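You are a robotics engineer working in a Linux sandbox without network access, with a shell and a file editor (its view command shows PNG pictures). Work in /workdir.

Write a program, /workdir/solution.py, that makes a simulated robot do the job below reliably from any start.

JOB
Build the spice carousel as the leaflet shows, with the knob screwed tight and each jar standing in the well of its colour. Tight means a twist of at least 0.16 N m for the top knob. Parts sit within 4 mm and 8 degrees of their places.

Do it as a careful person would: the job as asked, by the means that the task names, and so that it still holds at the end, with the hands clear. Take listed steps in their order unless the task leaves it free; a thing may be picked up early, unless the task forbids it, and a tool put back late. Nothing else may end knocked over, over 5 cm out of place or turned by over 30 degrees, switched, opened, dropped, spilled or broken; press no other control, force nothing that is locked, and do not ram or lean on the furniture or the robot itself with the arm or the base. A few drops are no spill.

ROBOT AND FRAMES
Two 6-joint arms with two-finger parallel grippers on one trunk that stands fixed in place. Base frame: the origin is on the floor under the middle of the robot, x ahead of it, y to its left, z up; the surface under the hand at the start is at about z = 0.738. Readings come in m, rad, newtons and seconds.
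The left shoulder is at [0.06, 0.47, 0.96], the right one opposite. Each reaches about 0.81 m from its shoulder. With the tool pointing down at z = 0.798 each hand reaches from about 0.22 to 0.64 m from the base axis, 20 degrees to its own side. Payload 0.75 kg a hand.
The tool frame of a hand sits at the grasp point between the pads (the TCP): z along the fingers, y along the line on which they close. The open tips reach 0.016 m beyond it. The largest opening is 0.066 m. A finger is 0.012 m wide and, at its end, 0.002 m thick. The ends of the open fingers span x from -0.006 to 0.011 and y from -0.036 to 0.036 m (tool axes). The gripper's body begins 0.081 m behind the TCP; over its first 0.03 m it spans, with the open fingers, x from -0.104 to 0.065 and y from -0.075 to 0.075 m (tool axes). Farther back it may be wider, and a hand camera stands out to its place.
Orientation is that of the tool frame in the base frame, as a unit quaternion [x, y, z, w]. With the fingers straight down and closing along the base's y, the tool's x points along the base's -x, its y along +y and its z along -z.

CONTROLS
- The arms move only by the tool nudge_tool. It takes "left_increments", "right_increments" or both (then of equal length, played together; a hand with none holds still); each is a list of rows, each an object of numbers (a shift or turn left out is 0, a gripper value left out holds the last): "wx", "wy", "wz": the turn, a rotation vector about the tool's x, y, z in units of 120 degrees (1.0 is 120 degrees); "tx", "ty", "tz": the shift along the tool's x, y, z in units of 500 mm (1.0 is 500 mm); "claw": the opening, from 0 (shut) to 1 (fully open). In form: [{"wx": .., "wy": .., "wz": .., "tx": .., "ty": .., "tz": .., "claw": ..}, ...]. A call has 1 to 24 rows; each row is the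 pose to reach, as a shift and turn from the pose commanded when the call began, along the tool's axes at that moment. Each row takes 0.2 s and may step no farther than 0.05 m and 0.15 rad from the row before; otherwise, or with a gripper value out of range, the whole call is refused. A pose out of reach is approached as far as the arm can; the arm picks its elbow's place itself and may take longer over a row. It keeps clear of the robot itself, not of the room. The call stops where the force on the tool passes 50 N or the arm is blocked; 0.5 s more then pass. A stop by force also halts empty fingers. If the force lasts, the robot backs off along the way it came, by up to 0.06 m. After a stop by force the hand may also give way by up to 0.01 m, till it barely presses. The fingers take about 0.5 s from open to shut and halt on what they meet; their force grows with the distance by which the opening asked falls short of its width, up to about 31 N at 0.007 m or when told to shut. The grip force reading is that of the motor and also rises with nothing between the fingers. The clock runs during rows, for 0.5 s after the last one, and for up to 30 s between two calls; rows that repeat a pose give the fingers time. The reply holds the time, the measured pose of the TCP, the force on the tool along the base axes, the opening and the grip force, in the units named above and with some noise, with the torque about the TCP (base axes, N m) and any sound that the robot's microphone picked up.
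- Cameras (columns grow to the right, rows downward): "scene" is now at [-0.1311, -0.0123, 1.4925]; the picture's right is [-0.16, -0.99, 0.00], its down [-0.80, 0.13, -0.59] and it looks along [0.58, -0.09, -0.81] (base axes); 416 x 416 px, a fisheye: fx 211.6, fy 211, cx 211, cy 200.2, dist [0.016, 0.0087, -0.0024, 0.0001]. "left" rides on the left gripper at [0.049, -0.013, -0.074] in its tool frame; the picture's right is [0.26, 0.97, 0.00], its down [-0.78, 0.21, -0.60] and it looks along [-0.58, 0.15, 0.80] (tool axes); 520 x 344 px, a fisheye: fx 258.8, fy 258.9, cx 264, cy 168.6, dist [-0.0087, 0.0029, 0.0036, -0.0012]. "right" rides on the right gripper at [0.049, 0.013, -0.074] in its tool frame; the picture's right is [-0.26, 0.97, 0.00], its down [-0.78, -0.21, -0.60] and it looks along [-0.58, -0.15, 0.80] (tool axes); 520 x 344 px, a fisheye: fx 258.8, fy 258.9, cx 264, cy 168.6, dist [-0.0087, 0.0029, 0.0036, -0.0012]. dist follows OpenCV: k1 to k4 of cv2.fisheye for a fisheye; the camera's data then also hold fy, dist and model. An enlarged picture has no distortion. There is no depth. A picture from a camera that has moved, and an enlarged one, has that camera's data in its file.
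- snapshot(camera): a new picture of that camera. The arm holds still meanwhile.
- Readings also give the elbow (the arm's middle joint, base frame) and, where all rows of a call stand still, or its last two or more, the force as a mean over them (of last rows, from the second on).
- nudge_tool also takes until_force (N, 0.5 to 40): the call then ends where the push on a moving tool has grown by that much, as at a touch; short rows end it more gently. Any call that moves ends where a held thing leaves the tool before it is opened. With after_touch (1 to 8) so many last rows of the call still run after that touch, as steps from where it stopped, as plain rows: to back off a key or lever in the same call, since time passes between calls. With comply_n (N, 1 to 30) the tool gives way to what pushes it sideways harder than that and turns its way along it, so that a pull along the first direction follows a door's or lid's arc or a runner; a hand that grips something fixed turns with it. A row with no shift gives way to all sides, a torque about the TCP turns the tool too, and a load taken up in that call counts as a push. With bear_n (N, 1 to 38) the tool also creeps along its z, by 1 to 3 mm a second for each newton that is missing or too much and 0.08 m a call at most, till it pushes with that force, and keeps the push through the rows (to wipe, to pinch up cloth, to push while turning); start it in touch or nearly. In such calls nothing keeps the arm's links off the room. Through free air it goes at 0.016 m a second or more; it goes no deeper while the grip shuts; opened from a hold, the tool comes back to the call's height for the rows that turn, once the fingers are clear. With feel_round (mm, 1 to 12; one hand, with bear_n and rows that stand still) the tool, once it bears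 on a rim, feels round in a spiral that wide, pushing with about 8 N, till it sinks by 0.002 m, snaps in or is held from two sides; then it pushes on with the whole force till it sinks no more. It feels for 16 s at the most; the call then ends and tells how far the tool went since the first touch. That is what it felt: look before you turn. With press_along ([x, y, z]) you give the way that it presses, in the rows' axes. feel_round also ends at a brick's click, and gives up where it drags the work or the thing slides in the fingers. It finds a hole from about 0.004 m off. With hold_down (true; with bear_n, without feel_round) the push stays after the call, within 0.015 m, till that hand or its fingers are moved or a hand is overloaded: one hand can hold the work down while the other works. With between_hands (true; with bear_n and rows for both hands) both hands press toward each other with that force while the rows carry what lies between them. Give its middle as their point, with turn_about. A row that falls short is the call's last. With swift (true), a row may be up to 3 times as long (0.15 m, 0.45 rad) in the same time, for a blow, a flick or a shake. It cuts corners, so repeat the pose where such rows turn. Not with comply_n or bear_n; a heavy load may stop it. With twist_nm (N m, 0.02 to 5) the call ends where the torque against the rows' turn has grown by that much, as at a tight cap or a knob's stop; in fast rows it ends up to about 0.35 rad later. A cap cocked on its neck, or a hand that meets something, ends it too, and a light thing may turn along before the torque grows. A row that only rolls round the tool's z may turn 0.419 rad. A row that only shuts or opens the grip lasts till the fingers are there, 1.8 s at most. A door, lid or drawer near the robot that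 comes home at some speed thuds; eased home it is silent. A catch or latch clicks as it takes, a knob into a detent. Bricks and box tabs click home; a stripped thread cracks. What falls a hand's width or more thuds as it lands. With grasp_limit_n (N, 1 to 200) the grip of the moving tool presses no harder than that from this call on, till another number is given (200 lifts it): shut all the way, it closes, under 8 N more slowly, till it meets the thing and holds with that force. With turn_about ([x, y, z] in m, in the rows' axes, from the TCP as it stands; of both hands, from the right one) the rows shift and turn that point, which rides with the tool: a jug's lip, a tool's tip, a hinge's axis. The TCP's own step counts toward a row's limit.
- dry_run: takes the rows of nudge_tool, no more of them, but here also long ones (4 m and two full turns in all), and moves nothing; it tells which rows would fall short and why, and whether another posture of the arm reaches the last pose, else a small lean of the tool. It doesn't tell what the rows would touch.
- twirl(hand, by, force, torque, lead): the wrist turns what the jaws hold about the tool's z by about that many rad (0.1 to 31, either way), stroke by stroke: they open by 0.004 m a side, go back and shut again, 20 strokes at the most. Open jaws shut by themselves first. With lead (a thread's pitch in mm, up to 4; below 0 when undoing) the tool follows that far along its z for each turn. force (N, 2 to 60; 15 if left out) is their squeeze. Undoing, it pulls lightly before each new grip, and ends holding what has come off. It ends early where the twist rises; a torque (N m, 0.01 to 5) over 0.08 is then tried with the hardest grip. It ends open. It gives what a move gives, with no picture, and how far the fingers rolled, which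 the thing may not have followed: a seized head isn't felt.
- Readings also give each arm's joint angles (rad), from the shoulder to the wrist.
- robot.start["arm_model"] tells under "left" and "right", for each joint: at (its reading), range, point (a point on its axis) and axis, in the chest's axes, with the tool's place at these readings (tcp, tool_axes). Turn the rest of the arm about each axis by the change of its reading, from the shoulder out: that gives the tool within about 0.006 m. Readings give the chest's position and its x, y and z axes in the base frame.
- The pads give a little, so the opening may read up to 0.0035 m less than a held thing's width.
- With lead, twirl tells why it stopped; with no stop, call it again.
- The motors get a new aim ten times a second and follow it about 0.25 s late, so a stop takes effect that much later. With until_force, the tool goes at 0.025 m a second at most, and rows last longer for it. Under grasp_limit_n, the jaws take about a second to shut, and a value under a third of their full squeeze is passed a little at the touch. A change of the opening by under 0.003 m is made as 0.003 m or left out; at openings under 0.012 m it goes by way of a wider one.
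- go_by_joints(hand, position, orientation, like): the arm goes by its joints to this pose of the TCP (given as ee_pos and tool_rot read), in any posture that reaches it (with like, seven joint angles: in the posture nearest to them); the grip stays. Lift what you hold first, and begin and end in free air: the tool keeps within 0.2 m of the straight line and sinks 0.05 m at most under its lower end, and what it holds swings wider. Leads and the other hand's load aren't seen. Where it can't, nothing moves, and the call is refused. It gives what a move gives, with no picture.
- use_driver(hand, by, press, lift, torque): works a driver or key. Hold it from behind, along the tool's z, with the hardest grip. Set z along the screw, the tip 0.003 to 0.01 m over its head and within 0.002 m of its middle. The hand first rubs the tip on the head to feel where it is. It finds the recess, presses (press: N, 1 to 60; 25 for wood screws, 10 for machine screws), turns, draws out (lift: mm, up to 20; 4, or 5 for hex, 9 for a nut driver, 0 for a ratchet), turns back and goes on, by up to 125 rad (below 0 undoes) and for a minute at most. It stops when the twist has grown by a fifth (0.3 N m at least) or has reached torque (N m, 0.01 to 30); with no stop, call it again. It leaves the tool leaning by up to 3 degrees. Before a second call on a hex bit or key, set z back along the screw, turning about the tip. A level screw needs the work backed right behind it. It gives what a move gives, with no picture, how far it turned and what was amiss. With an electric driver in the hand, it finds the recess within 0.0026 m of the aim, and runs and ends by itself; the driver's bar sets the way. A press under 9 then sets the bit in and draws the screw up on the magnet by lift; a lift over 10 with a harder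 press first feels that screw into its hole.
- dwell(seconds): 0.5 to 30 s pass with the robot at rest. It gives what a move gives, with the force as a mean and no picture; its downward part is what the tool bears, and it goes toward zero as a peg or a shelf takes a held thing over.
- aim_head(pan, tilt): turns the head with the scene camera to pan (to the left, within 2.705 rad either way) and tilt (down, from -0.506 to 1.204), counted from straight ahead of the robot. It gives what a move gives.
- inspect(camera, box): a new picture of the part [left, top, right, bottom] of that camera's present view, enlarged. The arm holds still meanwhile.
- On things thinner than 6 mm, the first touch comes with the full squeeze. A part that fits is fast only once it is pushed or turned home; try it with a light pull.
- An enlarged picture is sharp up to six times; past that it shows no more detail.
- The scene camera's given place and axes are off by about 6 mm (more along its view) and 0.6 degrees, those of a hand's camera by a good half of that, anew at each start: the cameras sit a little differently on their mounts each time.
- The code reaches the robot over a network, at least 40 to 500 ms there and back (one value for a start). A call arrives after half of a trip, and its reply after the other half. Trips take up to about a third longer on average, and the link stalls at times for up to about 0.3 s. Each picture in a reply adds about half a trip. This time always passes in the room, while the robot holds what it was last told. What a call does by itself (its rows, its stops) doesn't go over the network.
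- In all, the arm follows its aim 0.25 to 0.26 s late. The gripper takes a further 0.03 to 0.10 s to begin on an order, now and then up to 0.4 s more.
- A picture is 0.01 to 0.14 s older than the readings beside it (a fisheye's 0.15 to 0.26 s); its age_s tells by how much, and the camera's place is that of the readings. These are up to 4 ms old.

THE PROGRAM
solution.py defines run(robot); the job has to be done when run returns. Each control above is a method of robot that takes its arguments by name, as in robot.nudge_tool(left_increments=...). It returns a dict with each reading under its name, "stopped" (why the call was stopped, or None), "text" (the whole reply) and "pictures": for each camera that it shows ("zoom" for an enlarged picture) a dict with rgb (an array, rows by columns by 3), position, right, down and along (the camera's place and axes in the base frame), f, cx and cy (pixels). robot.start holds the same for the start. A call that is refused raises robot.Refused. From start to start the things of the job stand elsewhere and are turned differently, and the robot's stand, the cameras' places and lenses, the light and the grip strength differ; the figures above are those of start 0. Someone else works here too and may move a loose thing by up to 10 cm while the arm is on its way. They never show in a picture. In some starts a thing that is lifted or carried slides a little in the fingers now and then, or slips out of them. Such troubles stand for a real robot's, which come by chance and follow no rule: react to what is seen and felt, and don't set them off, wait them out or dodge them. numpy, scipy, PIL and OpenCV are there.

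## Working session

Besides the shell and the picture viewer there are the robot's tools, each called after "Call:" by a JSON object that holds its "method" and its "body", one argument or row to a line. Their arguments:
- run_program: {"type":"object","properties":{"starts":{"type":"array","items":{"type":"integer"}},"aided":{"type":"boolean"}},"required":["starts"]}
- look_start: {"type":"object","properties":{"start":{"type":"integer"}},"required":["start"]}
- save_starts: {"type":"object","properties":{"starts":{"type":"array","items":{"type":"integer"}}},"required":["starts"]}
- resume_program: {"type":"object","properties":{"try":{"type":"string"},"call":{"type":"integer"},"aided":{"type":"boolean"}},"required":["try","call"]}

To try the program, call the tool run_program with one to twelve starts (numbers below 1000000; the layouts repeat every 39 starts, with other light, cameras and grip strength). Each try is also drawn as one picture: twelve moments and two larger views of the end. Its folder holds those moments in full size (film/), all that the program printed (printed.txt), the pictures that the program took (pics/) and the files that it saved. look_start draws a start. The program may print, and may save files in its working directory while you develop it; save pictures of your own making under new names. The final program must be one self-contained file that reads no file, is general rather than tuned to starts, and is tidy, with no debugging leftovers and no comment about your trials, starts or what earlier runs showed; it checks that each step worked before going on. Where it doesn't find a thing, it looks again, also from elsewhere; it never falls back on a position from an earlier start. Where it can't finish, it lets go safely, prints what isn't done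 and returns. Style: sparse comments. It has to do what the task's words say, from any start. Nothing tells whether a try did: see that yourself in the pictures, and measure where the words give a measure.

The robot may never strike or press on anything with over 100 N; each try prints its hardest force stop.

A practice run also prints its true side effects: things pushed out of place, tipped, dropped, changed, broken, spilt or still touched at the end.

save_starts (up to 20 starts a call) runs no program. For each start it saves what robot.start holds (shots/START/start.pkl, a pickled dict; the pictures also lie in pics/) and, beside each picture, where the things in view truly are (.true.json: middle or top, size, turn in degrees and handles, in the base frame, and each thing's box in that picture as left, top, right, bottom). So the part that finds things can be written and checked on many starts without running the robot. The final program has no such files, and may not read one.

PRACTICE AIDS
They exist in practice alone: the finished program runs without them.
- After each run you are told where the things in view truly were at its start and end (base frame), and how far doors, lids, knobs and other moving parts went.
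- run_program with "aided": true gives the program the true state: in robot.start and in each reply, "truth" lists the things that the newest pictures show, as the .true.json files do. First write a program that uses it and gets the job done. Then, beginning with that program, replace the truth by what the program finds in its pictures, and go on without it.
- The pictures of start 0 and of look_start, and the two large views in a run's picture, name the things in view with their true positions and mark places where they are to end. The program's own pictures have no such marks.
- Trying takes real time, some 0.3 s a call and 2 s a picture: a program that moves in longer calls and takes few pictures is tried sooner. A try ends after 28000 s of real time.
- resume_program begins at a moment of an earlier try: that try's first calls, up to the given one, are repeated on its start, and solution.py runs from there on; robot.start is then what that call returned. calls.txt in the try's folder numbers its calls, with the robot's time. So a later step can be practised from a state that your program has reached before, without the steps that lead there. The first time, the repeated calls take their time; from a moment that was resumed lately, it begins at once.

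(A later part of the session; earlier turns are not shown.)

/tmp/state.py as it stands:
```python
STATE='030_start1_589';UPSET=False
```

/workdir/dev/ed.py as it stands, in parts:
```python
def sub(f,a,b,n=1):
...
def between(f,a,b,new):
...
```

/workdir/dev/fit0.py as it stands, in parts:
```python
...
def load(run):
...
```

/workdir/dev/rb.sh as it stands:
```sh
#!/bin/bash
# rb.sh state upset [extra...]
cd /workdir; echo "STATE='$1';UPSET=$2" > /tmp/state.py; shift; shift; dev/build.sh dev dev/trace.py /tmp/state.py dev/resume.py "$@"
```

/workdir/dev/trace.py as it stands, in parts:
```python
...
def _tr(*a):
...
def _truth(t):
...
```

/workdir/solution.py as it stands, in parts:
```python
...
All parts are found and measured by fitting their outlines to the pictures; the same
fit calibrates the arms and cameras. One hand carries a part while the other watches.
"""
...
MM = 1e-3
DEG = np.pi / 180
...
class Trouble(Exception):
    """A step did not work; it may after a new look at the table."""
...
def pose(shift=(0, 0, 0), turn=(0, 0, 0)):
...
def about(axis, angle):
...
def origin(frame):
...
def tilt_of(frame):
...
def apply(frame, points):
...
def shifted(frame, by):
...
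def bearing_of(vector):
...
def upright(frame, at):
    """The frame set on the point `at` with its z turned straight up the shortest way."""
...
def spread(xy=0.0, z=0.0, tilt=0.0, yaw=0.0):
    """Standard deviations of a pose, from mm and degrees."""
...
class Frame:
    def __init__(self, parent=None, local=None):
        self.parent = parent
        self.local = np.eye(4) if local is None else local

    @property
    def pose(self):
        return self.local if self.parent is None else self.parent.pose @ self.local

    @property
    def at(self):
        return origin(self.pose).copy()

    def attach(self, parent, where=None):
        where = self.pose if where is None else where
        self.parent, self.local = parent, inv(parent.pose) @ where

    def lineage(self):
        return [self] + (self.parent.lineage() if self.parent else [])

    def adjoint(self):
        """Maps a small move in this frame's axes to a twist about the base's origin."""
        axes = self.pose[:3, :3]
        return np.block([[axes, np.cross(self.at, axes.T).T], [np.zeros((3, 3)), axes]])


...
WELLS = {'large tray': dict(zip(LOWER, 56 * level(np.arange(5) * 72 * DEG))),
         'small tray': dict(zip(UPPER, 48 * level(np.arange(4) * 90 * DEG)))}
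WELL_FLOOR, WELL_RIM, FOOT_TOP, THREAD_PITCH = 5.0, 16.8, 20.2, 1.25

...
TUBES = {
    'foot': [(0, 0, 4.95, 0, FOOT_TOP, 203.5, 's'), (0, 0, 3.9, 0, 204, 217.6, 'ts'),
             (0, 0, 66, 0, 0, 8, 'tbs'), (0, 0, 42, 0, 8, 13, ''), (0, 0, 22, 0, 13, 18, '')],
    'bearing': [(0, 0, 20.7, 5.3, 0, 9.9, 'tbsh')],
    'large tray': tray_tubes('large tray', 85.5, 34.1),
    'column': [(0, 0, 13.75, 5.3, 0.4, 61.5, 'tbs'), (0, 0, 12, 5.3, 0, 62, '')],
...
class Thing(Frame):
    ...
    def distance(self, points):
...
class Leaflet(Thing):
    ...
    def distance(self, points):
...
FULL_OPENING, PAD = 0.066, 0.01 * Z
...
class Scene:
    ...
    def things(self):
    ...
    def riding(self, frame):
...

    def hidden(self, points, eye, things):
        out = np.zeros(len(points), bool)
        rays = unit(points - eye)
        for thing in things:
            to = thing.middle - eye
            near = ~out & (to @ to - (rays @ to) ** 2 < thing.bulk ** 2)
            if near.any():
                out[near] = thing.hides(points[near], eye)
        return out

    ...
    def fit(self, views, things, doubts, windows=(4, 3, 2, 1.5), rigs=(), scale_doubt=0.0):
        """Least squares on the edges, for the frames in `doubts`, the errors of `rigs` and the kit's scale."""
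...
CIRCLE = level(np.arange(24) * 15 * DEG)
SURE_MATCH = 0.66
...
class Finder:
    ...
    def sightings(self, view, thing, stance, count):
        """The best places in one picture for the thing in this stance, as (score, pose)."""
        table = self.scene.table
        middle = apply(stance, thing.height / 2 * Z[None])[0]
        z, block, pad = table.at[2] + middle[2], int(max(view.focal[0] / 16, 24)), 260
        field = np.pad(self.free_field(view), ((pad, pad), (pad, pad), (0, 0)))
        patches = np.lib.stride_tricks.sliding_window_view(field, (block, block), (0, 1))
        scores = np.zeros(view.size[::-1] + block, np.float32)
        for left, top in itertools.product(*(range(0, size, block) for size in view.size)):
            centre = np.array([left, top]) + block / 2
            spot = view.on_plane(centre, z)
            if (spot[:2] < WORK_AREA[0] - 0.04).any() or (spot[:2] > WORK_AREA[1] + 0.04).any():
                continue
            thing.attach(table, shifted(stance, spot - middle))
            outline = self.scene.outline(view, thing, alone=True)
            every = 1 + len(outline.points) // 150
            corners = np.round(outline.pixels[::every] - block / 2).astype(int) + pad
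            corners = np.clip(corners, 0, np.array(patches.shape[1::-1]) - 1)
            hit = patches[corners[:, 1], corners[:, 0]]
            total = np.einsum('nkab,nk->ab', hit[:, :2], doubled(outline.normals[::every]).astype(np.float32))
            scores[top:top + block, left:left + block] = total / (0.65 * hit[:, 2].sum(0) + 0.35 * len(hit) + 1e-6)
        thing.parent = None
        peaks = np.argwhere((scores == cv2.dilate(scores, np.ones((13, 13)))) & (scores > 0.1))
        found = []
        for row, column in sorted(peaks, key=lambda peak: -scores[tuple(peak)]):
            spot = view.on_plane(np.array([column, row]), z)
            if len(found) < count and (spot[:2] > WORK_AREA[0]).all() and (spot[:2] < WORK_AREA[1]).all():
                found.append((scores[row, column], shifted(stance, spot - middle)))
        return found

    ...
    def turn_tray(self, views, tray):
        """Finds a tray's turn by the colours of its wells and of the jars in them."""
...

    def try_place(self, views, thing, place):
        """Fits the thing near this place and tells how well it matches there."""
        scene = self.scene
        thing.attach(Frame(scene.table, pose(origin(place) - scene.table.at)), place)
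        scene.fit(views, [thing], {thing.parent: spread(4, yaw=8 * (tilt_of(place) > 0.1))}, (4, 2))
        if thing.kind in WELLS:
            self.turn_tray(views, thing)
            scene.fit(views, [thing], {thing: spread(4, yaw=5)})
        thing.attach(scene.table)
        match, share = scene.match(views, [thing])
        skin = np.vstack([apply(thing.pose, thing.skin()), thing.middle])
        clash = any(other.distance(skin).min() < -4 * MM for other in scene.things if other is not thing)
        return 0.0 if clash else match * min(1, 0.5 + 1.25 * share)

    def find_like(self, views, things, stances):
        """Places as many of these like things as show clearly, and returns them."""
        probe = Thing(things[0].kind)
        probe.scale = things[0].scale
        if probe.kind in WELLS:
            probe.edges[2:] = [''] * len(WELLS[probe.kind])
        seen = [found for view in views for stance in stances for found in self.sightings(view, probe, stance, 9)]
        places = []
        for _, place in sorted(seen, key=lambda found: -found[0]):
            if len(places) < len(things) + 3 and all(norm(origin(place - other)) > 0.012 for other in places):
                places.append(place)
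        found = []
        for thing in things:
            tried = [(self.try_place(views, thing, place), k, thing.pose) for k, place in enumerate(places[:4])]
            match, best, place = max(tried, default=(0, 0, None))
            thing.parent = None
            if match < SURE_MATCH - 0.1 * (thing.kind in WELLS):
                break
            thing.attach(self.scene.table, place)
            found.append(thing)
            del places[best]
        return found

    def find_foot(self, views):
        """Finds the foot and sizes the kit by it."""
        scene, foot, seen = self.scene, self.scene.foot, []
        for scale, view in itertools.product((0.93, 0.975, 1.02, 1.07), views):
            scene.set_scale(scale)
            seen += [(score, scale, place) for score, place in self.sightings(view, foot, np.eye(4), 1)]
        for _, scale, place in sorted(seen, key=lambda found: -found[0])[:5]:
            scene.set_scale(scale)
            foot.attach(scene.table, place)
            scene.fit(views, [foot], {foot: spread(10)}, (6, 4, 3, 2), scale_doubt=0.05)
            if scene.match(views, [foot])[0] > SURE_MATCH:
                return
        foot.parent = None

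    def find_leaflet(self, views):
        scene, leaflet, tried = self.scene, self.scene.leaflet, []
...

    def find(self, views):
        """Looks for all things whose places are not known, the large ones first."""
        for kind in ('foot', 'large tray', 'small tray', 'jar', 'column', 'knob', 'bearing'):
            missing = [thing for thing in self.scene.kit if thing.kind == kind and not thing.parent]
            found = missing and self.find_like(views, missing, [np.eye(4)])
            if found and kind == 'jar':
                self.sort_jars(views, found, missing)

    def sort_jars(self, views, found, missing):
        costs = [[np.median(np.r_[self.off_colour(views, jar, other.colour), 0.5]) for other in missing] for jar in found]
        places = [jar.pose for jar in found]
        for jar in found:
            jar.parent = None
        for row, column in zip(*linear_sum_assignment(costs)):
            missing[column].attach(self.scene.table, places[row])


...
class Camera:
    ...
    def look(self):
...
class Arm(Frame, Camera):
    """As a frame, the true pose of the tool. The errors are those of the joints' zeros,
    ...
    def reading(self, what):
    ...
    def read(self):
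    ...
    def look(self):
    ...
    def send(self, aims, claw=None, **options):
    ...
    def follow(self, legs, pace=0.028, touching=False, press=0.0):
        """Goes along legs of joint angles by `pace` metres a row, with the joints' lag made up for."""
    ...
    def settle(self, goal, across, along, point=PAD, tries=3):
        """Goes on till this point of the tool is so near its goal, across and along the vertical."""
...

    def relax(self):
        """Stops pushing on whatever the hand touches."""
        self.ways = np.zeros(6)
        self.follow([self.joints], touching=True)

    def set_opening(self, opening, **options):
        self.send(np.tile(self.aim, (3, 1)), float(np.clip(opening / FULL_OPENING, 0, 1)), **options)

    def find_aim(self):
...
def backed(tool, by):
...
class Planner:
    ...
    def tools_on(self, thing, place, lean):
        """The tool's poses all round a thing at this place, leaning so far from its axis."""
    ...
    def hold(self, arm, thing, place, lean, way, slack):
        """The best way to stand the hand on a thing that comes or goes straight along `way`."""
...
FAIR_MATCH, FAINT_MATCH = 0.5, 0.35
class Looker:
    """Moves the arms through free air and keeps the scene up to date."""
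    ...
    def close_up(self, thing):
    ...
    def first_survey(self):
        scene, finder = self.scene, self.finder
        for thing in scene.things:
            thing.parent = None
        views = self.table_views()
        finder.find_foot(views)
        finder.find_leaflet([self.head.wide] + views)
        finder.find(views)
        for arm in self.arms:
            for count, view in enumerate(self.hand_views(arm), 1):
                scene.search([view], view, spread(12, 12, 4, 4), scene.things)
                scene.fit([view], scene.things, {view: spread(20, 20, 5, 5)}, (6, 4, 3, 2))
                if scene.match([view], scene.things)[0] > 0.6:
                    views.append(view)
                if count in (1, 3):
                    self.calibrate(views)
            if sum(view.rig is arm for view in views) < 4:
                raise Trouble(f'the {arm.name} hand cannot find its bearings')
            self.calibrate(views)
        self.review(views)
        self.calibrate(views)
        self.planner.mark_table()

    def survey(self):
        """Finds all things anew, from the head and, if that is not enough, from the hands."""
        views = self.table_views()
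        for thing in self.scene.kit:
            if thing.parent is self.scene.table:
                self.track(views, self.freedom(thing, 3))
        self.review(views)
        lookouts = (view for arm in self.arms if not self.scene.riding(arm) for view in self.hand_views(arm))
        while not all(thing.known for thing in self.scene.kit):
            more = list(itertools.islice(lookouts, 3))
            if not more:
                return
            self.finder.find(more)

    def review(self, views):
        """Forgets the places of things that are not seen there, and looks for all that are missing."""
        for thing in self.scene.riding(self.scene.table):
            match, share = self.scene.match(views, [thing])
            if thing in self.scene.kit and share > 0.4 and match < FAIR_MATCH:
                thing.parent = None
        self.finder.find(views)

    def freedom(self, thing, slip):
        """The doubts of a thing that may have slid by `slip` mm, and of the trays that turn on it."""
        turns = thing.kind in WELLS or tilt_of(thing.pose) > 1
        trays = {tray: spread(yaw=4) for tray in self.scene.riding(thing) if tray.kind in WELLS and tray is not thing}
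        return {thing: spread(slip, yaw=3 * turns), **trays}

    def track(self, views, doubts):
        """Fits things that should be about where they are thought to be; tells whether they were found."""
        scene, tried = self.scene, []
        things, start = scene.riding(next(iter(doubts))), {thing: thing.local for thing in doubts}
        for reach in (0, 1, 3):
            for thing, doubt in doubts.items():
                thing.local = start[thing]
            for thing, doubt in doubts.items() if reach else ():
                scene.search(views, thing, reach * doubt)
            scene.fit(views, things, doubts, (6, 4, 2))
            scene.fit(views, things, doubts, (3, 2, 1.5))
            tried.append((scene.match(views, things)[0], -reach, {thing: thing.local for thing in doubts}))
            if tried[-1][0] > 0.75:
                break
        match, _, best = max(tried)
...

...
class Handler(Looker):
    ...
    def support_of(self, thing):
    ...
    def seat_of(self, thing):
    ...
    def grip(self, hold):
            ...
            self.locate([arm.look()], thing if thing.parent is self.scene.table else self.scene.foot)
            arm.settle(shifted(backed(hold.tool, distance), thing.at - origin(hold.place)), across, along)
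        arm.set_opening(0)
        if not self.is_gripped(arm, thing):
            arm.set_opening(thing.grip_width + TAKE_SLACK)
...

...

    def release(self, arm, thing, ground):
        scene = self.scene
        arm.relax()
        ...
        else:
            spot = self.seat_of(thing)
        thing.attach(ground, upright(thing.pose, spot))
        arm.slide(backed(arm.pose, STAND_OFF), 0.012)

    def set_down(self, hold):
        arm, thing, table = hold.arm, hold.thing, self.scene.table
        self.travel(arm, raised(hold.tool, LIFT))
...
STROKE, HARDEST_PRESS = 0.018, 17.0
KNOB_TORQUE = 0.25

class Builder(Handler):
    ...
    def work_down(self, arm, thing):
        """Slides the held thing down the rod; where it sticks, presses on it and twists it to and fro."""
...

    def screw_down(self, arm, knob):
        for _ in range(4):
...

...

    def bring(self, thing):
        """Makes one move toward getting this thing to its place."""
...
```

```bash
cd /workdir && cat dev/trace.py dev/resume.py dev/snap.py dev/wrap.py dev/ed.py; ls runs | tail -8; ls dev; grep -E 'start|turned|back|stop|look|free|shut|step' runs/031_start1/trace.txt | cut -c1-200 | head -50
```

```text
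# ---- dev trace
_NAMES={'carousel foot':'foot','thrust bearing':'bearing','wooden column':'column','large carousel tray':'large tray','small carousel tray':'small tray','top knob':'knob'}
_NAMES.update({s+' jar':c+' jar' for s,c in zip('paprika turmeric oregano cumin ginger cayenne sumac cloves nutmeg'.split(),LOWER+UPPER)})
_TF=None;_DEPTH=[0];HOOK=None
def _tr(*a):
    global _TF
    _TF=_TF or open('trace.txt','w')
    print(len(REC.log),' '*_DEPTH[0]+' '.join(' '.join(map(str,a)).split()).replace('[ ','[').replace(' ]',']'),file=_TF,flush=True)
def _truth(t):
    for k,v in REC.truth.items():
        if _NAMES.get(k)==getattr(t,'name','-'): return f"|T {((t.middle-v['centre'])*1e3).round(1)} {v['tilt']}"
    return ''
def _desc(x):
    if isinstance(x,(Thing,Arm)): return x.name
    if isinstance(x,Hold): return f'{x.thing.name} {x.arm.name} lean {x.lean/DEG:.0f} at {origin(x.place).round(3).tolist()} cost {x.cost:.1f}'
    return ''
def _wrap(cls,name):
    f=getattr(cls,name,None)
    if not f: return
    def g(s,*a,**k):
        _tr(name,*map(_desc,a));_DEPTH[0]+=1
        try: return f(s,*a,**k)
        except Trouble as e:
            if not getattr(e,'told',0): e.told=1;_tr('TROUBLE',e)
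            raise
        finally: _DEPTH[0]-=1
    setattr(cls,name,g)
for _n in 'first_survey survey grip set_down clear_away place_foot insert work_down screw_down bring recover'.split(): _wrap(Builder,_n)
_track=Looker.track
def _track2(s,views,doubts,*a,**k):
    b={f:f.pose for f in doubts};r=_track(s,views,doubts,*a,**k);m=s.scene.match(views,s.scene.riding(next(iter(doubts))))
    _tr('track','+'.join(sorted({v.rig.name[0] for v in views})),'ok' if r else 'LOST','m %.2f sh %.1f'%m,*[f"; {getattr(f,'name','-')} {((f.at-origin(b[f]))*1e3).round(1)} yaw {turn_of(f.pose@inv(b[f]))[2]/DEG:.1f} tilt {tilt_of(f.pose)/DEG:.1f} h {(f.at[2]-s.scene.table.at[2])*1e3:.1f} "+_truth(f) for f in doubts])
    if HOOK: HOOK(s,views,doubts)
    return r
Looker.track=_track2
_follow=Arm.follow
def _follow2(s,legs,pace=0.028,touching=False,press=0.0):
    _follow(s,legs,pace,touching,press)
    if touching and s.ways.any(): _tr('slide',(s.miss(s.tool_at(np.atleast_2d(legs[-1])[-1]),PAD)*1e3).round(1),'F',s.reading('wrist_force'),press or '',*[f'h {(t.at[2]-B.scene.table.at[2])*1e3:.1f} '+_truth(t) for t in B.scene.riding(s)[:1]])
Arm.follow=_follow2
_settle=Arm.settle
def _settle2(s,goal,across,along,point=PAD,*a,**k):
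    n=len(REC.log);r=_settle(s,goal,across,along,point,*a,**k);_tr('settle',len(REC.log)-n,(s.miss(goal,point)*1e3).round(1));return r
Arm.settle=_settle2
_open=Arm.set_opening
def _open2(s,o,**k):
    _open(s,o,**k)
    if o==0:_tr('shut',s.opening,s.reading('gripper_force'))
Arm.set_opening=_open2
_init=Builder.__init__
def _init2(s,r):
    global B
    B=s;_init(s,r)
Builder.__init__=_init2
# continue from a saved state (STATE, UPSET)
import pickle as _pk2
def _load(s,S):
    sc=s.scene;fr={None:None,'table':sc.table,**{t.name:t for t in sc.kit+[sc.leaflet]+s.arms}}
    sc.set_scale(S['scale']);sc.table.local=S['table'];s.head.error=S['head'];s.planner.borders=S['borders'];s.work_spot=S['work_spot'];s.knob_tight=S['knob_tight']
    for n,(p,l) in S['things'].items(): fr[n].parent,fr[n].local=fr[p],l
    for a in s.arms: vars(a).update(S['arms'][a.name]);a.aim_known=bool(a.aim_known);vars(a.lag).update(S['lags'][a.name]);a.read()
    h=S['hold'];s.hold=h and Hold(0,fr[h[0]],fr[h[1]],*h[2:],[],NOTHING)
_init3=Builder.__init__
def _init4(s,r):
    S=_pk2.load(open(f'/workdir/dev/states/{STATE}.pkl','rb'));r.start=S['readings'];r.truth=S['truth'];_init3(s,r);_load(s,S)
Builder.__init__=_init4
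_work=Builder.work
def _work2(s):
    global UPSET
    if UPSET: UPSET=False;raise Trouble('resumed')
    return _work(s)
Builder.work=_work2
# snap.py run call [call...] : saves the program's state after that call
import sys
exec(open('/workdir/dev/replay.py').read())
def state_of(B,G):
    sc=B.scene;nm=lambda f: None if f is None else 'table' if f is sc.table else f.name
    h=B.hold
    return dict(things={t.name:(nm(t.parent),t.local.copy()) for t in sc.kit+[sc.leaflet]},scale=sc.foot.scale,table=sc.table.local.copy(),
        arms={a.name:{k:np.copy(getattr(a,k)) for k in('error','aim','ways','aim_known')} for a in B.arms},lags={a.name:{k:np.copy(v) for k,v in vars(a.lag).items()} for a in B.arms},head=B.head.error.copy(),
        borders=B.planner.borders,work_spot=B.work_spot,knob_tight=B.knob_tight,hold=h and (h.thing.name,h.arm.name,h.lean,h.tool,h.place),
        readings={**B.link.readings,'pictures':G['REC'].start['pictures']},truth=dict(G['REC'].truth))
def snap(run,calls,hook=None):
    import os
    src=open(f'/workdir/runs/{run}/solution.py').read();G={'__name__':'sol'};os.chdir('/tmp');exec(compile(src,'sol','exec'),G)
    old=pickle.load(open(f'/workdir/runs/{run}/log.pkl','rb'))
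    class R:
        start=old[0]
        class Refused(Exception): pass
        def __getattr__(s,n):
            def f(**k):
                i=len(G['REC'].log)
                if i in calls: pickle.dump(state_of(G['B'],G),open(f'/workdir/dev/states/{run}_{i}.pkl','wb'));print('saved',i)
                if i>=max(calls): raise _Stop()
                assert old[1][i][0]==n
                if isinstance(old[1][i][2],str): raise s.Refused(old[1][i][2])
                return old[1][i][2]
            return f
    G['REC']=G['_Rec'](R());G['HOOK']=hook
    try: G['_run'](G['REC'])
    except _Stop: pass
    except RuntimeError:
        i=len(G['REC'].log);pickle.dump(state_of(G['B'],G),open(f'/workdir/dev/states/{run}_{i}.pkl','wb'));print('saved at end',i)
    os.chdir('/workdir');return G
if __name__=='__main__' and len(sys.argv)>2: snap(sys.argv[1],[int(a) for a in sys.argv[2:]])


# ---- dev wrapper
import pickle as _pk, time as _time, traceback as _tb, os as _os
np.set_printoptions(precision=2,suppress=True,linewidth=200)
class _Rec:
    def __init__(s,robot,old=None,upto=0):
        s.r=robot;s.Refused=robot.Refused;s.old=old[1][:upto] if old else [];s.start=old[0] if old else robot.start;s.log=[];s.truth={}
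    def __getattr__(s,n):
        def f(**k):
            if len(s.log)<len(s.old):
                e=s.old[len(s.log)];assert e[0]==n,(len(s.log),e[0],n);r=e[2]
            else:
                try: r=getattr(s.r,n)(**k)
                except s.Refused as x: r=str(x)
            s.log.append((n,k,r))
            if isinstance(r,str): raise s.Refused(r)
            s.truth.update({t['name']:t for t in r.get('truth',[])})
            return r
        return f
_run=run
def run(robot):
    global REC
    REC=_Rec(robot,*( (_pk.load(open(RESUME[0],'rb')),RESUME[1]) if RESUME else ()))
    try: _run(REC)
    except Exception as x: print([(f.name,f.lineno) for f in _tb.extract_tb(x.__traceback__) if f.name!='g'][2:],repr(x)[:300])
    finally:
        _pk.dump((REC.start,REC.log),open('log.pkl','wb'));print('calls',len(REC.log),'cpu',round(_time.process_time()))
def sub(f,a,b,n=1):
    import glob
    f=glob.glob(f'/workdir/src/p{f}_*')[0] if isinstance(f,int) else f
    s=open(f).read();assert s.count(a)>=1,(f,a);open(f,'w').write(s.replace(a,b) if n==0 else s.replace(a,b,n))
def between(f,a,b,new):
    import glob
    f=glob.glob(f'/workdir/src/p{f}_*')[0] if isinstance(f,int) else f
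    s=open(f).read();i=s.index(a);j=s.index(b,i+1) if b else len(s);open(f,'w').write(s[:i]+new+s[j:])
027_start0
027_start1
028_start0
028_start1
029_start0
029_start1
030_start1
031_start1
a.txt
b.txt
build.sh
cal1.pkl
close.pkl
col.pkl
e1.py
ed.py
fit0.py
kin0.py
lay.py
lay1.png
lay2.png
lib0.py
load.py
m.png
m2.png
mont.py
moves.py
rb.sh
replay.py
resume.py
shape.py
snap.py
states
stop1.py
t1.py
t10.py
t11.py
t12.py
t13.py
t14.py
t15.py
t2.py
t3.py
t4.py
t5.py
t6.py
t7.py
t8.py
t9.py
trace.py
tw.py
wrap.py
x1.py
x2.py
x3.py
x4.py
12   shut 0.0301 31.0
30  start spin 0.032 lag -2 h 221.6 F [1.6 -2.1 4.] M 0.0 w 0.0301 30.4 [([329, 12, 955], -147.0, 1), ([329, 12, 846], -93.0, 0)] 112.0
31  turned spin -2.791 lag 9 h 218.2 F [2.9 -3.8 9.5] M 0.07 w 0.0301 30.5 [([330, 12, 952], 51.0, 0), ([330, 12, 846], -93.0, 0)] 111.0
36  back spin 2.808 lag -0 h 217.5 F [3.6 -8. -0.1] M -0.01 w 0.0399 0.1 [([330, 12, 952], 51.0, 0), ([330, 12, 846], -93.0, 0)] 111.0
40  shut 0.0311 8.0
41  turned spin -2.794 lag 6 h 217.2 F [0.8 -0.7 0.5] M 0.03 w 0.0311 8.6 [([330, 12, 951], 90.0, 0), ([330, 12, 846], -93.0, 0)] 111.0
46  back spin 2.804 lag -2 h 216.4 F [-2.7 3.9 -2.7] M -0.02 w 0.0403 0.0 [([330, 12, 951], 90.0, 0), ([330, 12, 846], -93.0, 0)] 111.0
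49  shut 0.0311 8.2
50  turned spin -2.793 lag 7 h 216.9 F [-3. 6. -4.1] M -0.01 w 0.0311 9.0 [([331, 15, 950], 131.0, 0), ([331, 15, 846], -113.0, 0)] 92.0
55  back spin 2.803 lag -3 h 215.8 F [-0.2 0. -2.] M -0.01 w 0.0399 0.2 [([331, 15, 950], 131.0, 0), ([331, 15, 846], -113.0, 0)] 91.0
58  shut 0.0304 9.6
59  turned spin -2.790 lag 10 h 215.7 F [2.4 -4.5 4.5] M 0.06 w 0.0304 9.0 [([331, 15, 949], 170.0, 0), ([331, 15, 846], -113.0, 0)] 91.0
64  back spin 2.805 lag -4 h 218.8 F [0.5 -0.3 0.5] M 0.0 w 0.0392 0.1 [([331, 15, 949], 170.0, 0), ([331, 15, 846], -113.0, 0)] 91.0
66  shut 0.0311 8.5
67  turned spin -2.793 lag 7 h 215.3 F [-1. 1.7 0.1] M 0.0 w 0.0311 8.7 [([330, 18, 948], -150.0, 0), ([330, 18, 846], -149.0, 0)] 55.0
72  back spin 2.803 lag -3 h 217.3 F [-5.1 9.4 -2.9] M -0.04 w 0.0403 0.1 [([329, 18, 948], -150.0, 0), ([329, 18, 846], -149.0, 0)] 55.0
75  shut 0.0304 8.7
76  turned spin -2.786 lag 14 h 216.0 F [-5.6 10.5 -0.6] M 0.03 w 0.0304 8.3 [([333, 18, 948], -109.0, 1), ([335, 16, 847], -161.0, 1)] 43.0
81  back spin 2.811 lag -1 h 214.3 F [2.9 -5.1 -0.4] M -0.03 w 0.0395 0.0 [([336, 15, 947], -109.0, 0), ([336, 15, 846], -161.0, 0)] 43.0
83  shut 0.0304 9.3
84  the left arm stopped: stopped in row 17 (left hand): the torque grew by the amount asked; the commanded pose is now the measured one
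84  stop spin -1.066 lag 1 h 217.3 F [-7.7 13.6 -0.6] M -0.14 w 0.0304 9.7 [([332, 21, 946], 29.0, 0), ([332, 21, 846], 121.0, 0)] -35.0
86  look spin -1.063 lag 4 h 217.3 F [-3.2 7.8 0.2] M -0.16 w 0.0304 8.9 [([332, 21, 946], 29.0, 0), ([332, 21, 846], 121.0, 0)] -35.0
90  free spin 1.429 lag 29 h 215.0 F [5.5 -7.5 1.6] M -0.01 w 0.0395 0.2 [([332, 21, 946], 29.0, 0), ([332, 21, 846], 121.0, 0)] -35.0
91  shut 0.0301 30.8
93  shut spin 1.427 lag 27 h 215.1 F [-7.2 13. -2.3] M 0.07 w 0.0301 31.6 [([332, 19, 947], 29.0, 0), ([332, 20, 847], 120.0, 0)] -35.0
97  step spin 1.395 lag 37 h 215.1 F [1.1 -0.7 -0.2] M 0.07 w 0.0301 30.8 [([334, 20, 947], 27.0, 0), ([334, 20, 847], 119.0, 0)] -37.0
101  step spin 1.347 lag 39 h 215.1 F [-3.3 5.2 -0.4] M 0.09 w 0.0301 30.7 [([334, 19, 946], 25.0, 0), ([335, 19, 846], 116.0, 0)] -39.0
105  step spin 1.289 lag 39 h 214.8 F [-7.2 12.3 -3.9] M 0.15 w 0.0301 31.3 [([334, 19, 946], 21.0, 0), ([334, 19, 846], 113.0, 0)] -43.0
109  step spin 1.234 lag 50 h 214.7 F [7.9 -11.9 6.2] M 0.24 w 0.0301 30.8 [([334, 18, 946], 18.0, 0), ([334, 18, 846], 111.0, 0)] -44.0
113  step spin 1.159 lag 49 h 214.8 F [3.4 -6.6 -0.2] M 0.2 w 0.0301 31.3 [([334, 18, 946], 14.0, 0), ([334, 18, 846], 109.0, 0)] -46.0
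117  step spin 1.086 lag 58 h 214.7 F [-3. 3.5 -0.3] M 0.33 w 0.0301 30.9 [([335, 18, 946], 10.0, 0), ([335, 18, 846], 108.0, 0)] -47.0
121  step spin 0.986 lag 48 h 214.7 F [-2. 4.6 -0.8] M 0.21 w 0.0301 30.5 [([335, 18, 946], 4.0, 0), ([335, 18, 846], 106.0, 0)] -49.0
125  step spin 0.902 lag 62 h 214.7 F [1.3 -2.3 0.5] M 0.32 w 0.0301 31.3 [([335, 18, 946], -1.0, 0), ([335, 18, 846], 106.0, 0)] -49.0
129  step spin 0.781 lag 47 h 214.6 F [-0.9 2.2 -0.9] M 0.22 w 0.0301 31.6 [([335, 18, 946], -8.0, 0), ([335, 18, 846], 99.0, 0)] -56.0
133  step spin 0.662 lag 42 h 214.6 F [-5.7 9.5 -1.2] M 0.13 w 0.0301 31.0 [([334, 18, 946], -15.0, 0), ([334, 18, 846], 92.0, 0)] -63.0
137  step spin 0.547 lag 49 h 214.6 F [0.3 -1. -0.4] M 0.22 w 0.0301 31.4 [([334, 17, 946], -21.0, 0), ([334, 17, 846], 86.0, 0)] -69.0
141  step spin 0.426 lag 58 h 214.6 F [1.9 -2.5 0.2] M 0.33 w 0.0301 30.8 [([334, 17, 946], -28.0, 0), ([334, 17, 846], 79.0, 0)] -76.0
145  step spin 0.285 lag 55 h 214.8 F [3.2 -4.1 1.9] M 0.27 w 0.0301 31.0 [([335, 17, 946], -36.0, 0), ([335, 17, 846], 71.0, 0)] -83.0
149  step spin 0.150 lag 66 h 214.8 F [5.1 -7.9 1.1] M 0.36 w 0.0301 31.2 [([335, 17, 946], -44.0, 0), ([335, 17, 846], 63.0, 0)] -91.0
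153  step spin -0.016 lag 54 h 214.8 F [6.9 -9.3 5.4] M 0.28 w 0.0301 30.6 [([334, 16, 946], -53.0, 0), ([334, 16, 846], 54.0, 0)] -100.0
```

```bash
cd /workdir && ls runs/031_start1; cat runs/031_start1/printed.txt | tail -5; python3 -c "
import pickle
s,l=pickle.load(open('runs/031_start1/log.pkl','rb'))
for t in l[-1][2]['truth']:
    if 'knob' in t['name'] or 'foot' in t['name']: print(t)
print(l[-1][2].keys())
print(l[83][2]['text'])
"; cat dev/replay.py
```

```text
calls.txt
film
film.png
log.pkl
pics
printed.txt
solution.py
trace.txt
[('build', 1664), ('_work2', 1754), ('work', 1654), ('bring', 1634), ('fasten', 1593), ('_screw', 1789)] RuntimeError('end')
calls 153 cpu 5
{'name': 'carousel foot', 'centre': [0.334, 0.016, 0.846], 'size': [0.124, 0.124, 0.203], 'yaw': 54.0, 'tilt': 0, 'foot_top_z': [0.744, 0.948]}
{'name': 'top knob', 'centre': [0.334, 0.016, 0.946], 'size': [0.031, 0.031, 0.019], 'yaw': -53.0, 'tilt': 0, 'foot_top_z': [0.937, 0.956]}
dict_keys(['stopped', 'text', 'taken', 'truth', 'pictures'])
clock: 1052.8
left_ee_pos: [0.3274, 0.0141, 0.9626]
left_tool_rot: [0.868, 0.497, -0.005, 0.013]
left_wrist_force: [-7.7, 13.6, -0.6]
left_torque: [-0.25, -0.14, -0.14]
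left_width: 0.0304
left_gripper_force: 9.7
left_joint angles: [1.037, 0.623, 0.0, 0.969, 0.009, 1.524, -1.066]
left_elbow: [0.1741, 0.2779, 1.169]
right_ee_pos: [0.3107, -0.4691, 1.1125]
right_tool_rot: [-0.001, 1.0, 0.002, 0.0]
right_wrist_force: [0.6, -0.3, -0.1]
right_torque: [0.03, -0.04, 0.0]
right_width: 0.0374
right_gripper_force: 0.1
right_joint angles: [0.0, -0.344, 0.0, 1.747, 0.003, 1.74, -0.002]
right_elbow: [0.0149, -0.4701, 1.2629]
left joints allow a turn about the tool's z of: [1.92, -4.014]
chest position: [0.0001, -0.0, 0.96]
chest axes: [[1.0, 0.0, 0.0], [0.0, 1.0, 0.0], [0.0, 0.0, 1.0]]
head pan, tilt: [0.0, 0.902]
stopped in row 17 (left hand): the torque grew by the amount asked; the commanded pose is now the measured one
# replay a run offline up to a call; exec this, then B=replay(run,upto)
import pickle,sys,numpy as np
sys.path.insert(0,'/workdir/dev')
from mont import mont
class _Stop(BaseException): pass
def replay(run,upto=10**6,hook=None):
    import os
    src=open(f'/workdir/runs/{run}/solution.py').read();G={'__name__':'sol'};os.chdir('/tmp');exec(compile(src,'sol','exec'),G)
    old=pickle.load(open(f'/workdir/runs/{run}/log.pkl','rb'))
    class R:
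        class Refused(Exception): pass
        def __getattr__(s,n):
            def f(**k): raise _Stop()
            return f
    G['REC']=G['_Rec'](R(),old,upto);G['HOOK']=hook
    try: G['_run'](G['REC'])
    except _Stop: pass
    except Exception as e: print(repr(e))
    os.chdir('/workdir')
    return G
import cv2
def draw(sc,v,things=None,z=1):
    im=cv2.resize(v.image,None,fx=z,fy=z,interpolation=cv2.INTER_CUBIC).clip(0,255).astype(np.uint8)[...,::-1].copy()
    for _,t,o in sc.outlines([v],things or sc.things):
        off,cl=v.nearest_edges(o,2)
        for p,g in zip(o.pixels,cl*(abs(off)<1.5)):
            x,y=np.round((p+.5)*z-.5).astype(int);im[y:y+1+(z>1),x:x+1+(z>1)]=(0,255,0) if g>.5 else (255,0,255)
    return im
```

```bash
cd /workdir && rm -rf bak/src_b && cp -r src bak/src_b && cat > /tmp/e.py <<'EOF'
exec(open('/workdir/dev/ed.py').read())
sub(1,'''fit calibrates the arms and cameras. One hand carries a part while the other watches.''','''fit calibrates the arms and cameras. Each step is checked, and after any trouble the
hands are emptied and the table is surveyed anew.''')
sub(1,'''    @property
    def tubes(self):''','''    @property
    def lying(self):
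        return tilt_of(self.pose) > 1

    @property
    def tubes(self):''')
# scene.freedom
sub(2,'''    def hidden(self, points, eye, things):''','''    def trays_on(self, frame):
        return [thing for thing in self.riding(frame) if thing.kind in WELLS]

    def freedom(self, thing, slip):
        """The doubts of a thing that may have slid by `slip` mm, and of the trays that turn on it."""
        doubts = {thing: spread(slip, yaw=5)[[2, 1, 0, 5, 4, 3]] if thing.lying else spread(slip)}
        for tray in self.trays_on(thing):
            doubts[tray] = doubts.get(tray, 0) + spread(yaw=4)
        return doubts

    def hidden(self, points, eye, things):''')
between(6,'    def freedom(self','    def track(self','')
sub(6,'self.freedom(','self.scene.freedom(',0)
sub(7,'self.freedom(','self.scene.freedom(',0)
# finder
between(3,'    def try_place(','        seen = [found for view','''    def probe_for(self, thing):
        """A stand-in for a thing and all it bears, with only those edges that no turn changes."""
        probe, shapes = Thing(thing.kind), []
        probe.scale, probe.edges = thing.scale, []
        for part in self.scene.kit:
            if thing in part.lineage():
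                x, y, z = origin(inv(thing.pose) @ part.pose) / thing.scale
                shapes.append(part.shape + [x, y, 0, 0, z, z])
                probe.edges += [edges if norm(tube[:2]) < 0.01 else '' for tube, edges in zip(shapes[-1], part.edges)]
        probe.shape = np.vstack(shapes)
        return probe

    def try_place(self, views, thing, place):
        """Fits the thing near this place and tells how well it matches there."""
        scene, probe = self.scene, self.probe_for(thing)
        thing.parent = None
        probe.attach(scene.table, place)
        scene.fit(views, [probe], scene.freedom(probe, 4), (4, 3, 2))
        thing.attach(scene.table, probe.pose)
        group = scene.riding(thing)
        for tray in scene.trays_on(thing)[::-1]:
            self.turn_tray(views, tray)
            scene.fit(views, group, scene.freedom(thing, 4))
        match, share = scene.match(views, group)
        skin = np.vstack([apply(thing.pose, thing.skin()), thing.middle])
        clash = any(other.distance(skin).min() < -4 * MM for other in scene.things if other not in group)
        return 0.0 if clash else match * min(1, 0.5 + 1.25 * share)

    def find_like(self, views, things, stances):
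        """Places as many of these like things as show clearly, and returns them."""
        probe = self.probe_for(things[0])
''')
sub(3,'''            thing.parent = None
            if match < SURE_MATCH - 0.1 * (thing.kind in WELLS):
                break
''','''            if match < SURE_MATCH - 0.1 * bool(self.scene.trays_on(thing)):
                thing.parent = None
                break
''')
between(3,'    def find(self, views):','    def sort_jars','''    def find(self, views):
        """Looks for all things whose places are not known: the large ones first, lastly any that fell over."""
        searches = [(kind, [np.eye(4)]) for kind in ('foot', 'large tray', 'small tray', 'jar', 'column', 'knob', 'bearing')]
        for kind in ('jar', 'column'):
            on_side = pose(TUBES[kind][0][2] * self.scene.mm * Z, np.pi / 2 * Y)
            searches.append((kind, about(Z, bearing_of(CIRCLE)) @ on_side))
        for kind, stances in searches:
            missing = [thing for thing in self.scene.kit if thing.kind == kind and not thing.parent]
            found = missing and self.find_like(views, missing, stances)
            if found and kind == 'jar':
                self.sort_jars(views, found, missing)

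''')
# robot
sub(4,'''    def relax(self):
        """Stops pushing on whatever the hand touches."""
        self.ways = np.zeros(6)
        self.follow([self.joints], touching=True)

    def set_opening(self, opening, **options):
        self.send(np.tile(self.aim, (3, 1)), float(np.clip(opening / FULL_OPENING, 0, 1)), **options)
''','''    def relax(self, press=0.0):
        """Stops pushing on whatever the hand touches, but for this force downward."""
        self.ways = np.zeros(6)
        self.follow([self.joints], touching=True, press=press)

    def spin(self, to, step, **options):
        """Turns the last joint alone, clockwise for a growing angle; tells whether a twist stopped it."""
        aims = np.tile(self.aim, (2 + int(abs(self.side * to - self.aim[5]) / step), 1))
        aims[:, 5] = np.linspace(self.aim[5], self.side * to, len(aims))
        try:
            self.send(aims[1:], **options)
        except Trouble as trouble:
            if 'torque grew' not in str(trouble):
                raise
            self.aim = self.joints
            return True
        return False

    def set_opening(self, opening):
        self.send(np.tile(self.aim, (3, 1)), float(np.clip(opening / FULL_OPENING, 0, 1)))
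''')
# looker
sub(6,'''        finder.find_foot(views)
''','''        if not finder.find_foot(views):
            raise Trouble('the foot cannot be seen')
''')
sub(3,'''                return
        foot.parent = None
''','''                return True
        foot.parent = None
        return False
''')
sub(6,'''            if thing.parent is self.scene.table:
                self.track(views''','''            if thing.parent is self.scene.table:
                self.finder.try_place(views, thing, thing.pose)
                self.track(views''')
between(6,'''        for thing in self.scene.riding(self.scene.table):
            match''','        self.finder.find(views)','''        scene = self.scene
        for thing in scene.kit:
            if scene.table in thing.lineage():
                match, share = scene.match(views, scene.riding(thing))
                if share > 0.4 and match < (FAIR_MATCH if thing.parent is scene.table else FAINT_MATCH * bool(thing.colour)):
                    thing.parent = None
''')
# handler
sub(7,'''            arm.settle(shifted(backed(hold.tool, distance), thing.at - origin(hold.place)), across, along)
        arm.set_opening(0)
''','''            arm.settle(thing.pose @ inv(hold.place) @ backed(hold.tool, distance), across, along)
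        self.close_on(arm, thing)

    def close_on(self, arm, thing):
        arm.set_opening(0)
''')
sub(7,'''    def release(self, arm, thing, ground):
''','''    def let_go(self, arm, thing, ground):
''')
sub(7,'''        thing.attach(ground, upright(thing.pose, spot))
''','''        thing.attach(ground, upright(thing.pose, spot))

    def release(self, arm, thing, ground):
        self.let_go(arm, thing, ground)
''')
sub(7,'KNOB_TORQUE = 0.25','SNUG_TWIST, TIGHT_TWIST, SPIN_END = 0.1, 0.23, 2.8')
sub(1,'WELL_FLOOR, WELL_RIM, FOOT_TOP, THREAD_PITCH = 5.0, 16.8, 20.2, 1.25','WELL_FLOOR, WELL_RIM, FOOT_TOP = 5.0, 16.8, 20.2')
between(7,'    def screw_down(','    def bring(','''    def regrip(self, arm, knob):
        """Lets go of the knob, turns the hand back and takes the knob again right on its axis."""
        self.let_go(arm, knob, self.scene.foot)
        arm.spin(-SPIN_END, 0.4)
        if not self.track([arm.look()], {knob: spread(2, 1.5)}):
            raise Trouble('the knob is not seen on its thread')
        tool = self.planner.tools_on(knob, np.eye(4), 0)[0]
        arm.settle(upright(arm.pose @ inv(tool), knob.at) @ tool, 0.6 * MM, 1.5 * MM)
        self.close_on(arm, knob)

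    def screw_down(self, arm, knob):
        """Runs the knob down stroke by stroke and tightens it slowly. Pressing keeps the foot from turning along."""
        press = 6.0
        for _ in range(18):
            start = knob.at[2]
            arm.relax(6.0)
            snug = arm.spin(SPIN_END, 0.12, twist_nm=SNUG_TWIST)
            seated = knob.at[2] < self.seat_of(knob)[2] + 5 * MM
            if snug and not seated:
                arm.spin(-SPIN_END, 0.12)
            self.regrip(arm, knob)
            if seated and (snug or knob.at[2] > start - 0.3 * MM):
                press = min(press + 4, HARDEST_PRESS)
                arm.relax(press)
                self.knob_tight = arm.spin(arm.side * arm.aim[5] + 0.55, 0.025, twist_nm=TIGHT_TWIST)
                if self.knob_tight:
                    return
        raise Trouble('the knob does not get tight')

    def fasten(self, arm, thing):
        """Takes the held thing the rest of its way, lets go and sees how it sits."""
        scene = self.scene
        if thing.kind == 'knob':
            self.screw_down(arm, thing)
        elif not thing.colour:
            self.work_down(arm, thing)
        self.release(arm, thing, self.support_of(thing))
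        views = [arm.look()]
        if thing.kind == 'knob':
            self.survey()
        self.head.look()
        views.append(self.close_up(scene.foot))
        doubts = scene.freedom(scene.foot, 3)
        doubts[thing] = doubts.get(thing, 0) + (spread(1.5, 2, 2) if thing.colour else spread(z=2))
        if not self.track(views, doubts) or scene.match(views, [thing])[0] < FAIR_MATCH:
            raise Trouble(f'the {thing.name} is not seen in its place')

    def is_done(self, thing):
        if not thing.known or thing.parent is not self.support_of(thing) or thing.kind == 'knob' and not self.knob_tight:
            return False
        off = thing.at - self.seat_of(thing)
        return norm(off[:2]) < 3.5 * MM and off[2] < (4 if thing.kind == 'knob' else 2.5) * MM and tilt_of(thing.pose) < 6 * DEG

''')
EOF
python3 /tmp/e.py && cat >> dev/trace.py <<'EOF'
_spin=Arm.spin
def _spin2(s,to,step,**k):
    r=_spin(s,to,step,**k);T=REC.truth
    _tr('spin',step,r,'%.2f'%(s.side*s.joints[5]),'F',s.reading('wrist_force')[2],'M',s.reading('torque')[2],*([(np.round(np.array(T[n]['centre'])*1e3).astype(int).tolist(),T[n]['yaw'],T[n]['tilt']) for n in('top knob','carousel foot')] if T else []))
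    return r
Arm.spin=_spin2
_review=Looker.review
def _review2(s,views):
    _tr('review',*['%s %.2f/%.1f'%(t.name[:3],*s.scene.match(views,s.scene.riding(t))) for t in s.scene.kit if t.known]);b={t:t.local for t in s.scene.kit if t.known}
    _review(s,views)
    for t in s.scene.kit:
        if not t.known: _tr('MISSING',t.name)
        elif b.get(t) is not t.local: _tr('FOUND',t.name,t.at,'lying'*bool(t.lying),_truth(t))
Looker.review=_review2
EOF
dev/rb.sh 030_start1_589 False && python3 -c "import ast;ast.parse(open('solution.py').read())"
```

```text
(no output)
```

Call:
{"method": "resume_program", "body": {
  "try": "030_start1",
  "call": 589,
  "aided": true
}}

```text
start 1: the program ran to its end; ended at 1382 s after 335 calls; force stops 0; side effects: none; picture: runs/032_start1/film.png
truly, at the start (base frame, m): carousel foot middle [0.429, 0.017, 0.846], turned -89.0 degrees; thrust bearing middle [0.356, -0.128, 0.749], turned -5.0 degrees; wooden column middle [0.454, -0.15, 0.774], turned 131.0 degrees; paprika jar middle [0.427, 0.228, 0.776], turned 166.0 degrees; turmeric jar middle [0.301, -0.367, 0.776], turned 144.0 degrees; oregano jar middle [0.332, 0.442, 0.776], turned -11.0 degrees; cumin jar middle [0.269, -0.161, 0.776], turned 26.0 degrees; ginger jar middle [0.566, -0.121, 0.776], turned 147.0 degrees; large carousel tray middle [0.601, 0.416, 0.76], turned -118.0 degrees; cayenne jar middle [0.315, 0.009, 0.776], turned -104.0 degrees; sumac jar middle [0.538, 0.126, 0.776], turned -13.0 degrees; cloves jar middle [0.564, 0.231, 0.776], turned 66.0 degrees; nutmeg jar middle [0.322, 0.373, 0.776], turned -107.0 degrees; small carousel tray middle [0.463, -0.267, 0.781], turned 83.0 degrees; top knob middle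 [0.347, 0.21, 0.754], turned -124.0 degrees; leaflet middle [0.746, -0.028, 0.877], turned -91.0 degrees
truly, at the end (base frame, m): carousel foot middle [0.329, 0.014, 0.846], turned -93.0 degrees; wooden column middle [0.329, 0.013, 0.833], turned 120.0 degrees; paprika jar middle [0.29, -0.02, 0.809], turned -166.0 degrees; turmeric jar middle [0.349, -0.034, 0.809], turned 175.0 degrees; oregano jar middle [0.381, 0.017, 0.809], turned 16.0 degrees; ginger jar middle [0.286, 0.041, 0.809], turned 69.0 degrees; large carousel tray middle [0.33, 0.014, 0.788], turned -50.0 degrees; cayenne jar middle [0.37, 0.032, 0.899], turned -145.0 degrees; sumac jar middle [0.311, 0.055, 0.899], turned -29.0 degrees; cloves jar middle [0.288, -0.004, 0.899], turned 101.0 degrees; nutmeg jar middle [0.347, -0.027, 0.899], turned -95.0 degrees; small carousel tray middle [0.329, 0.014, 0.899], turned 113.0 degrees; top knob middle [0.329, 0.014, 0.946], turned -159.0 degrees
The carousel is built.
calls 335 cpu 33
```

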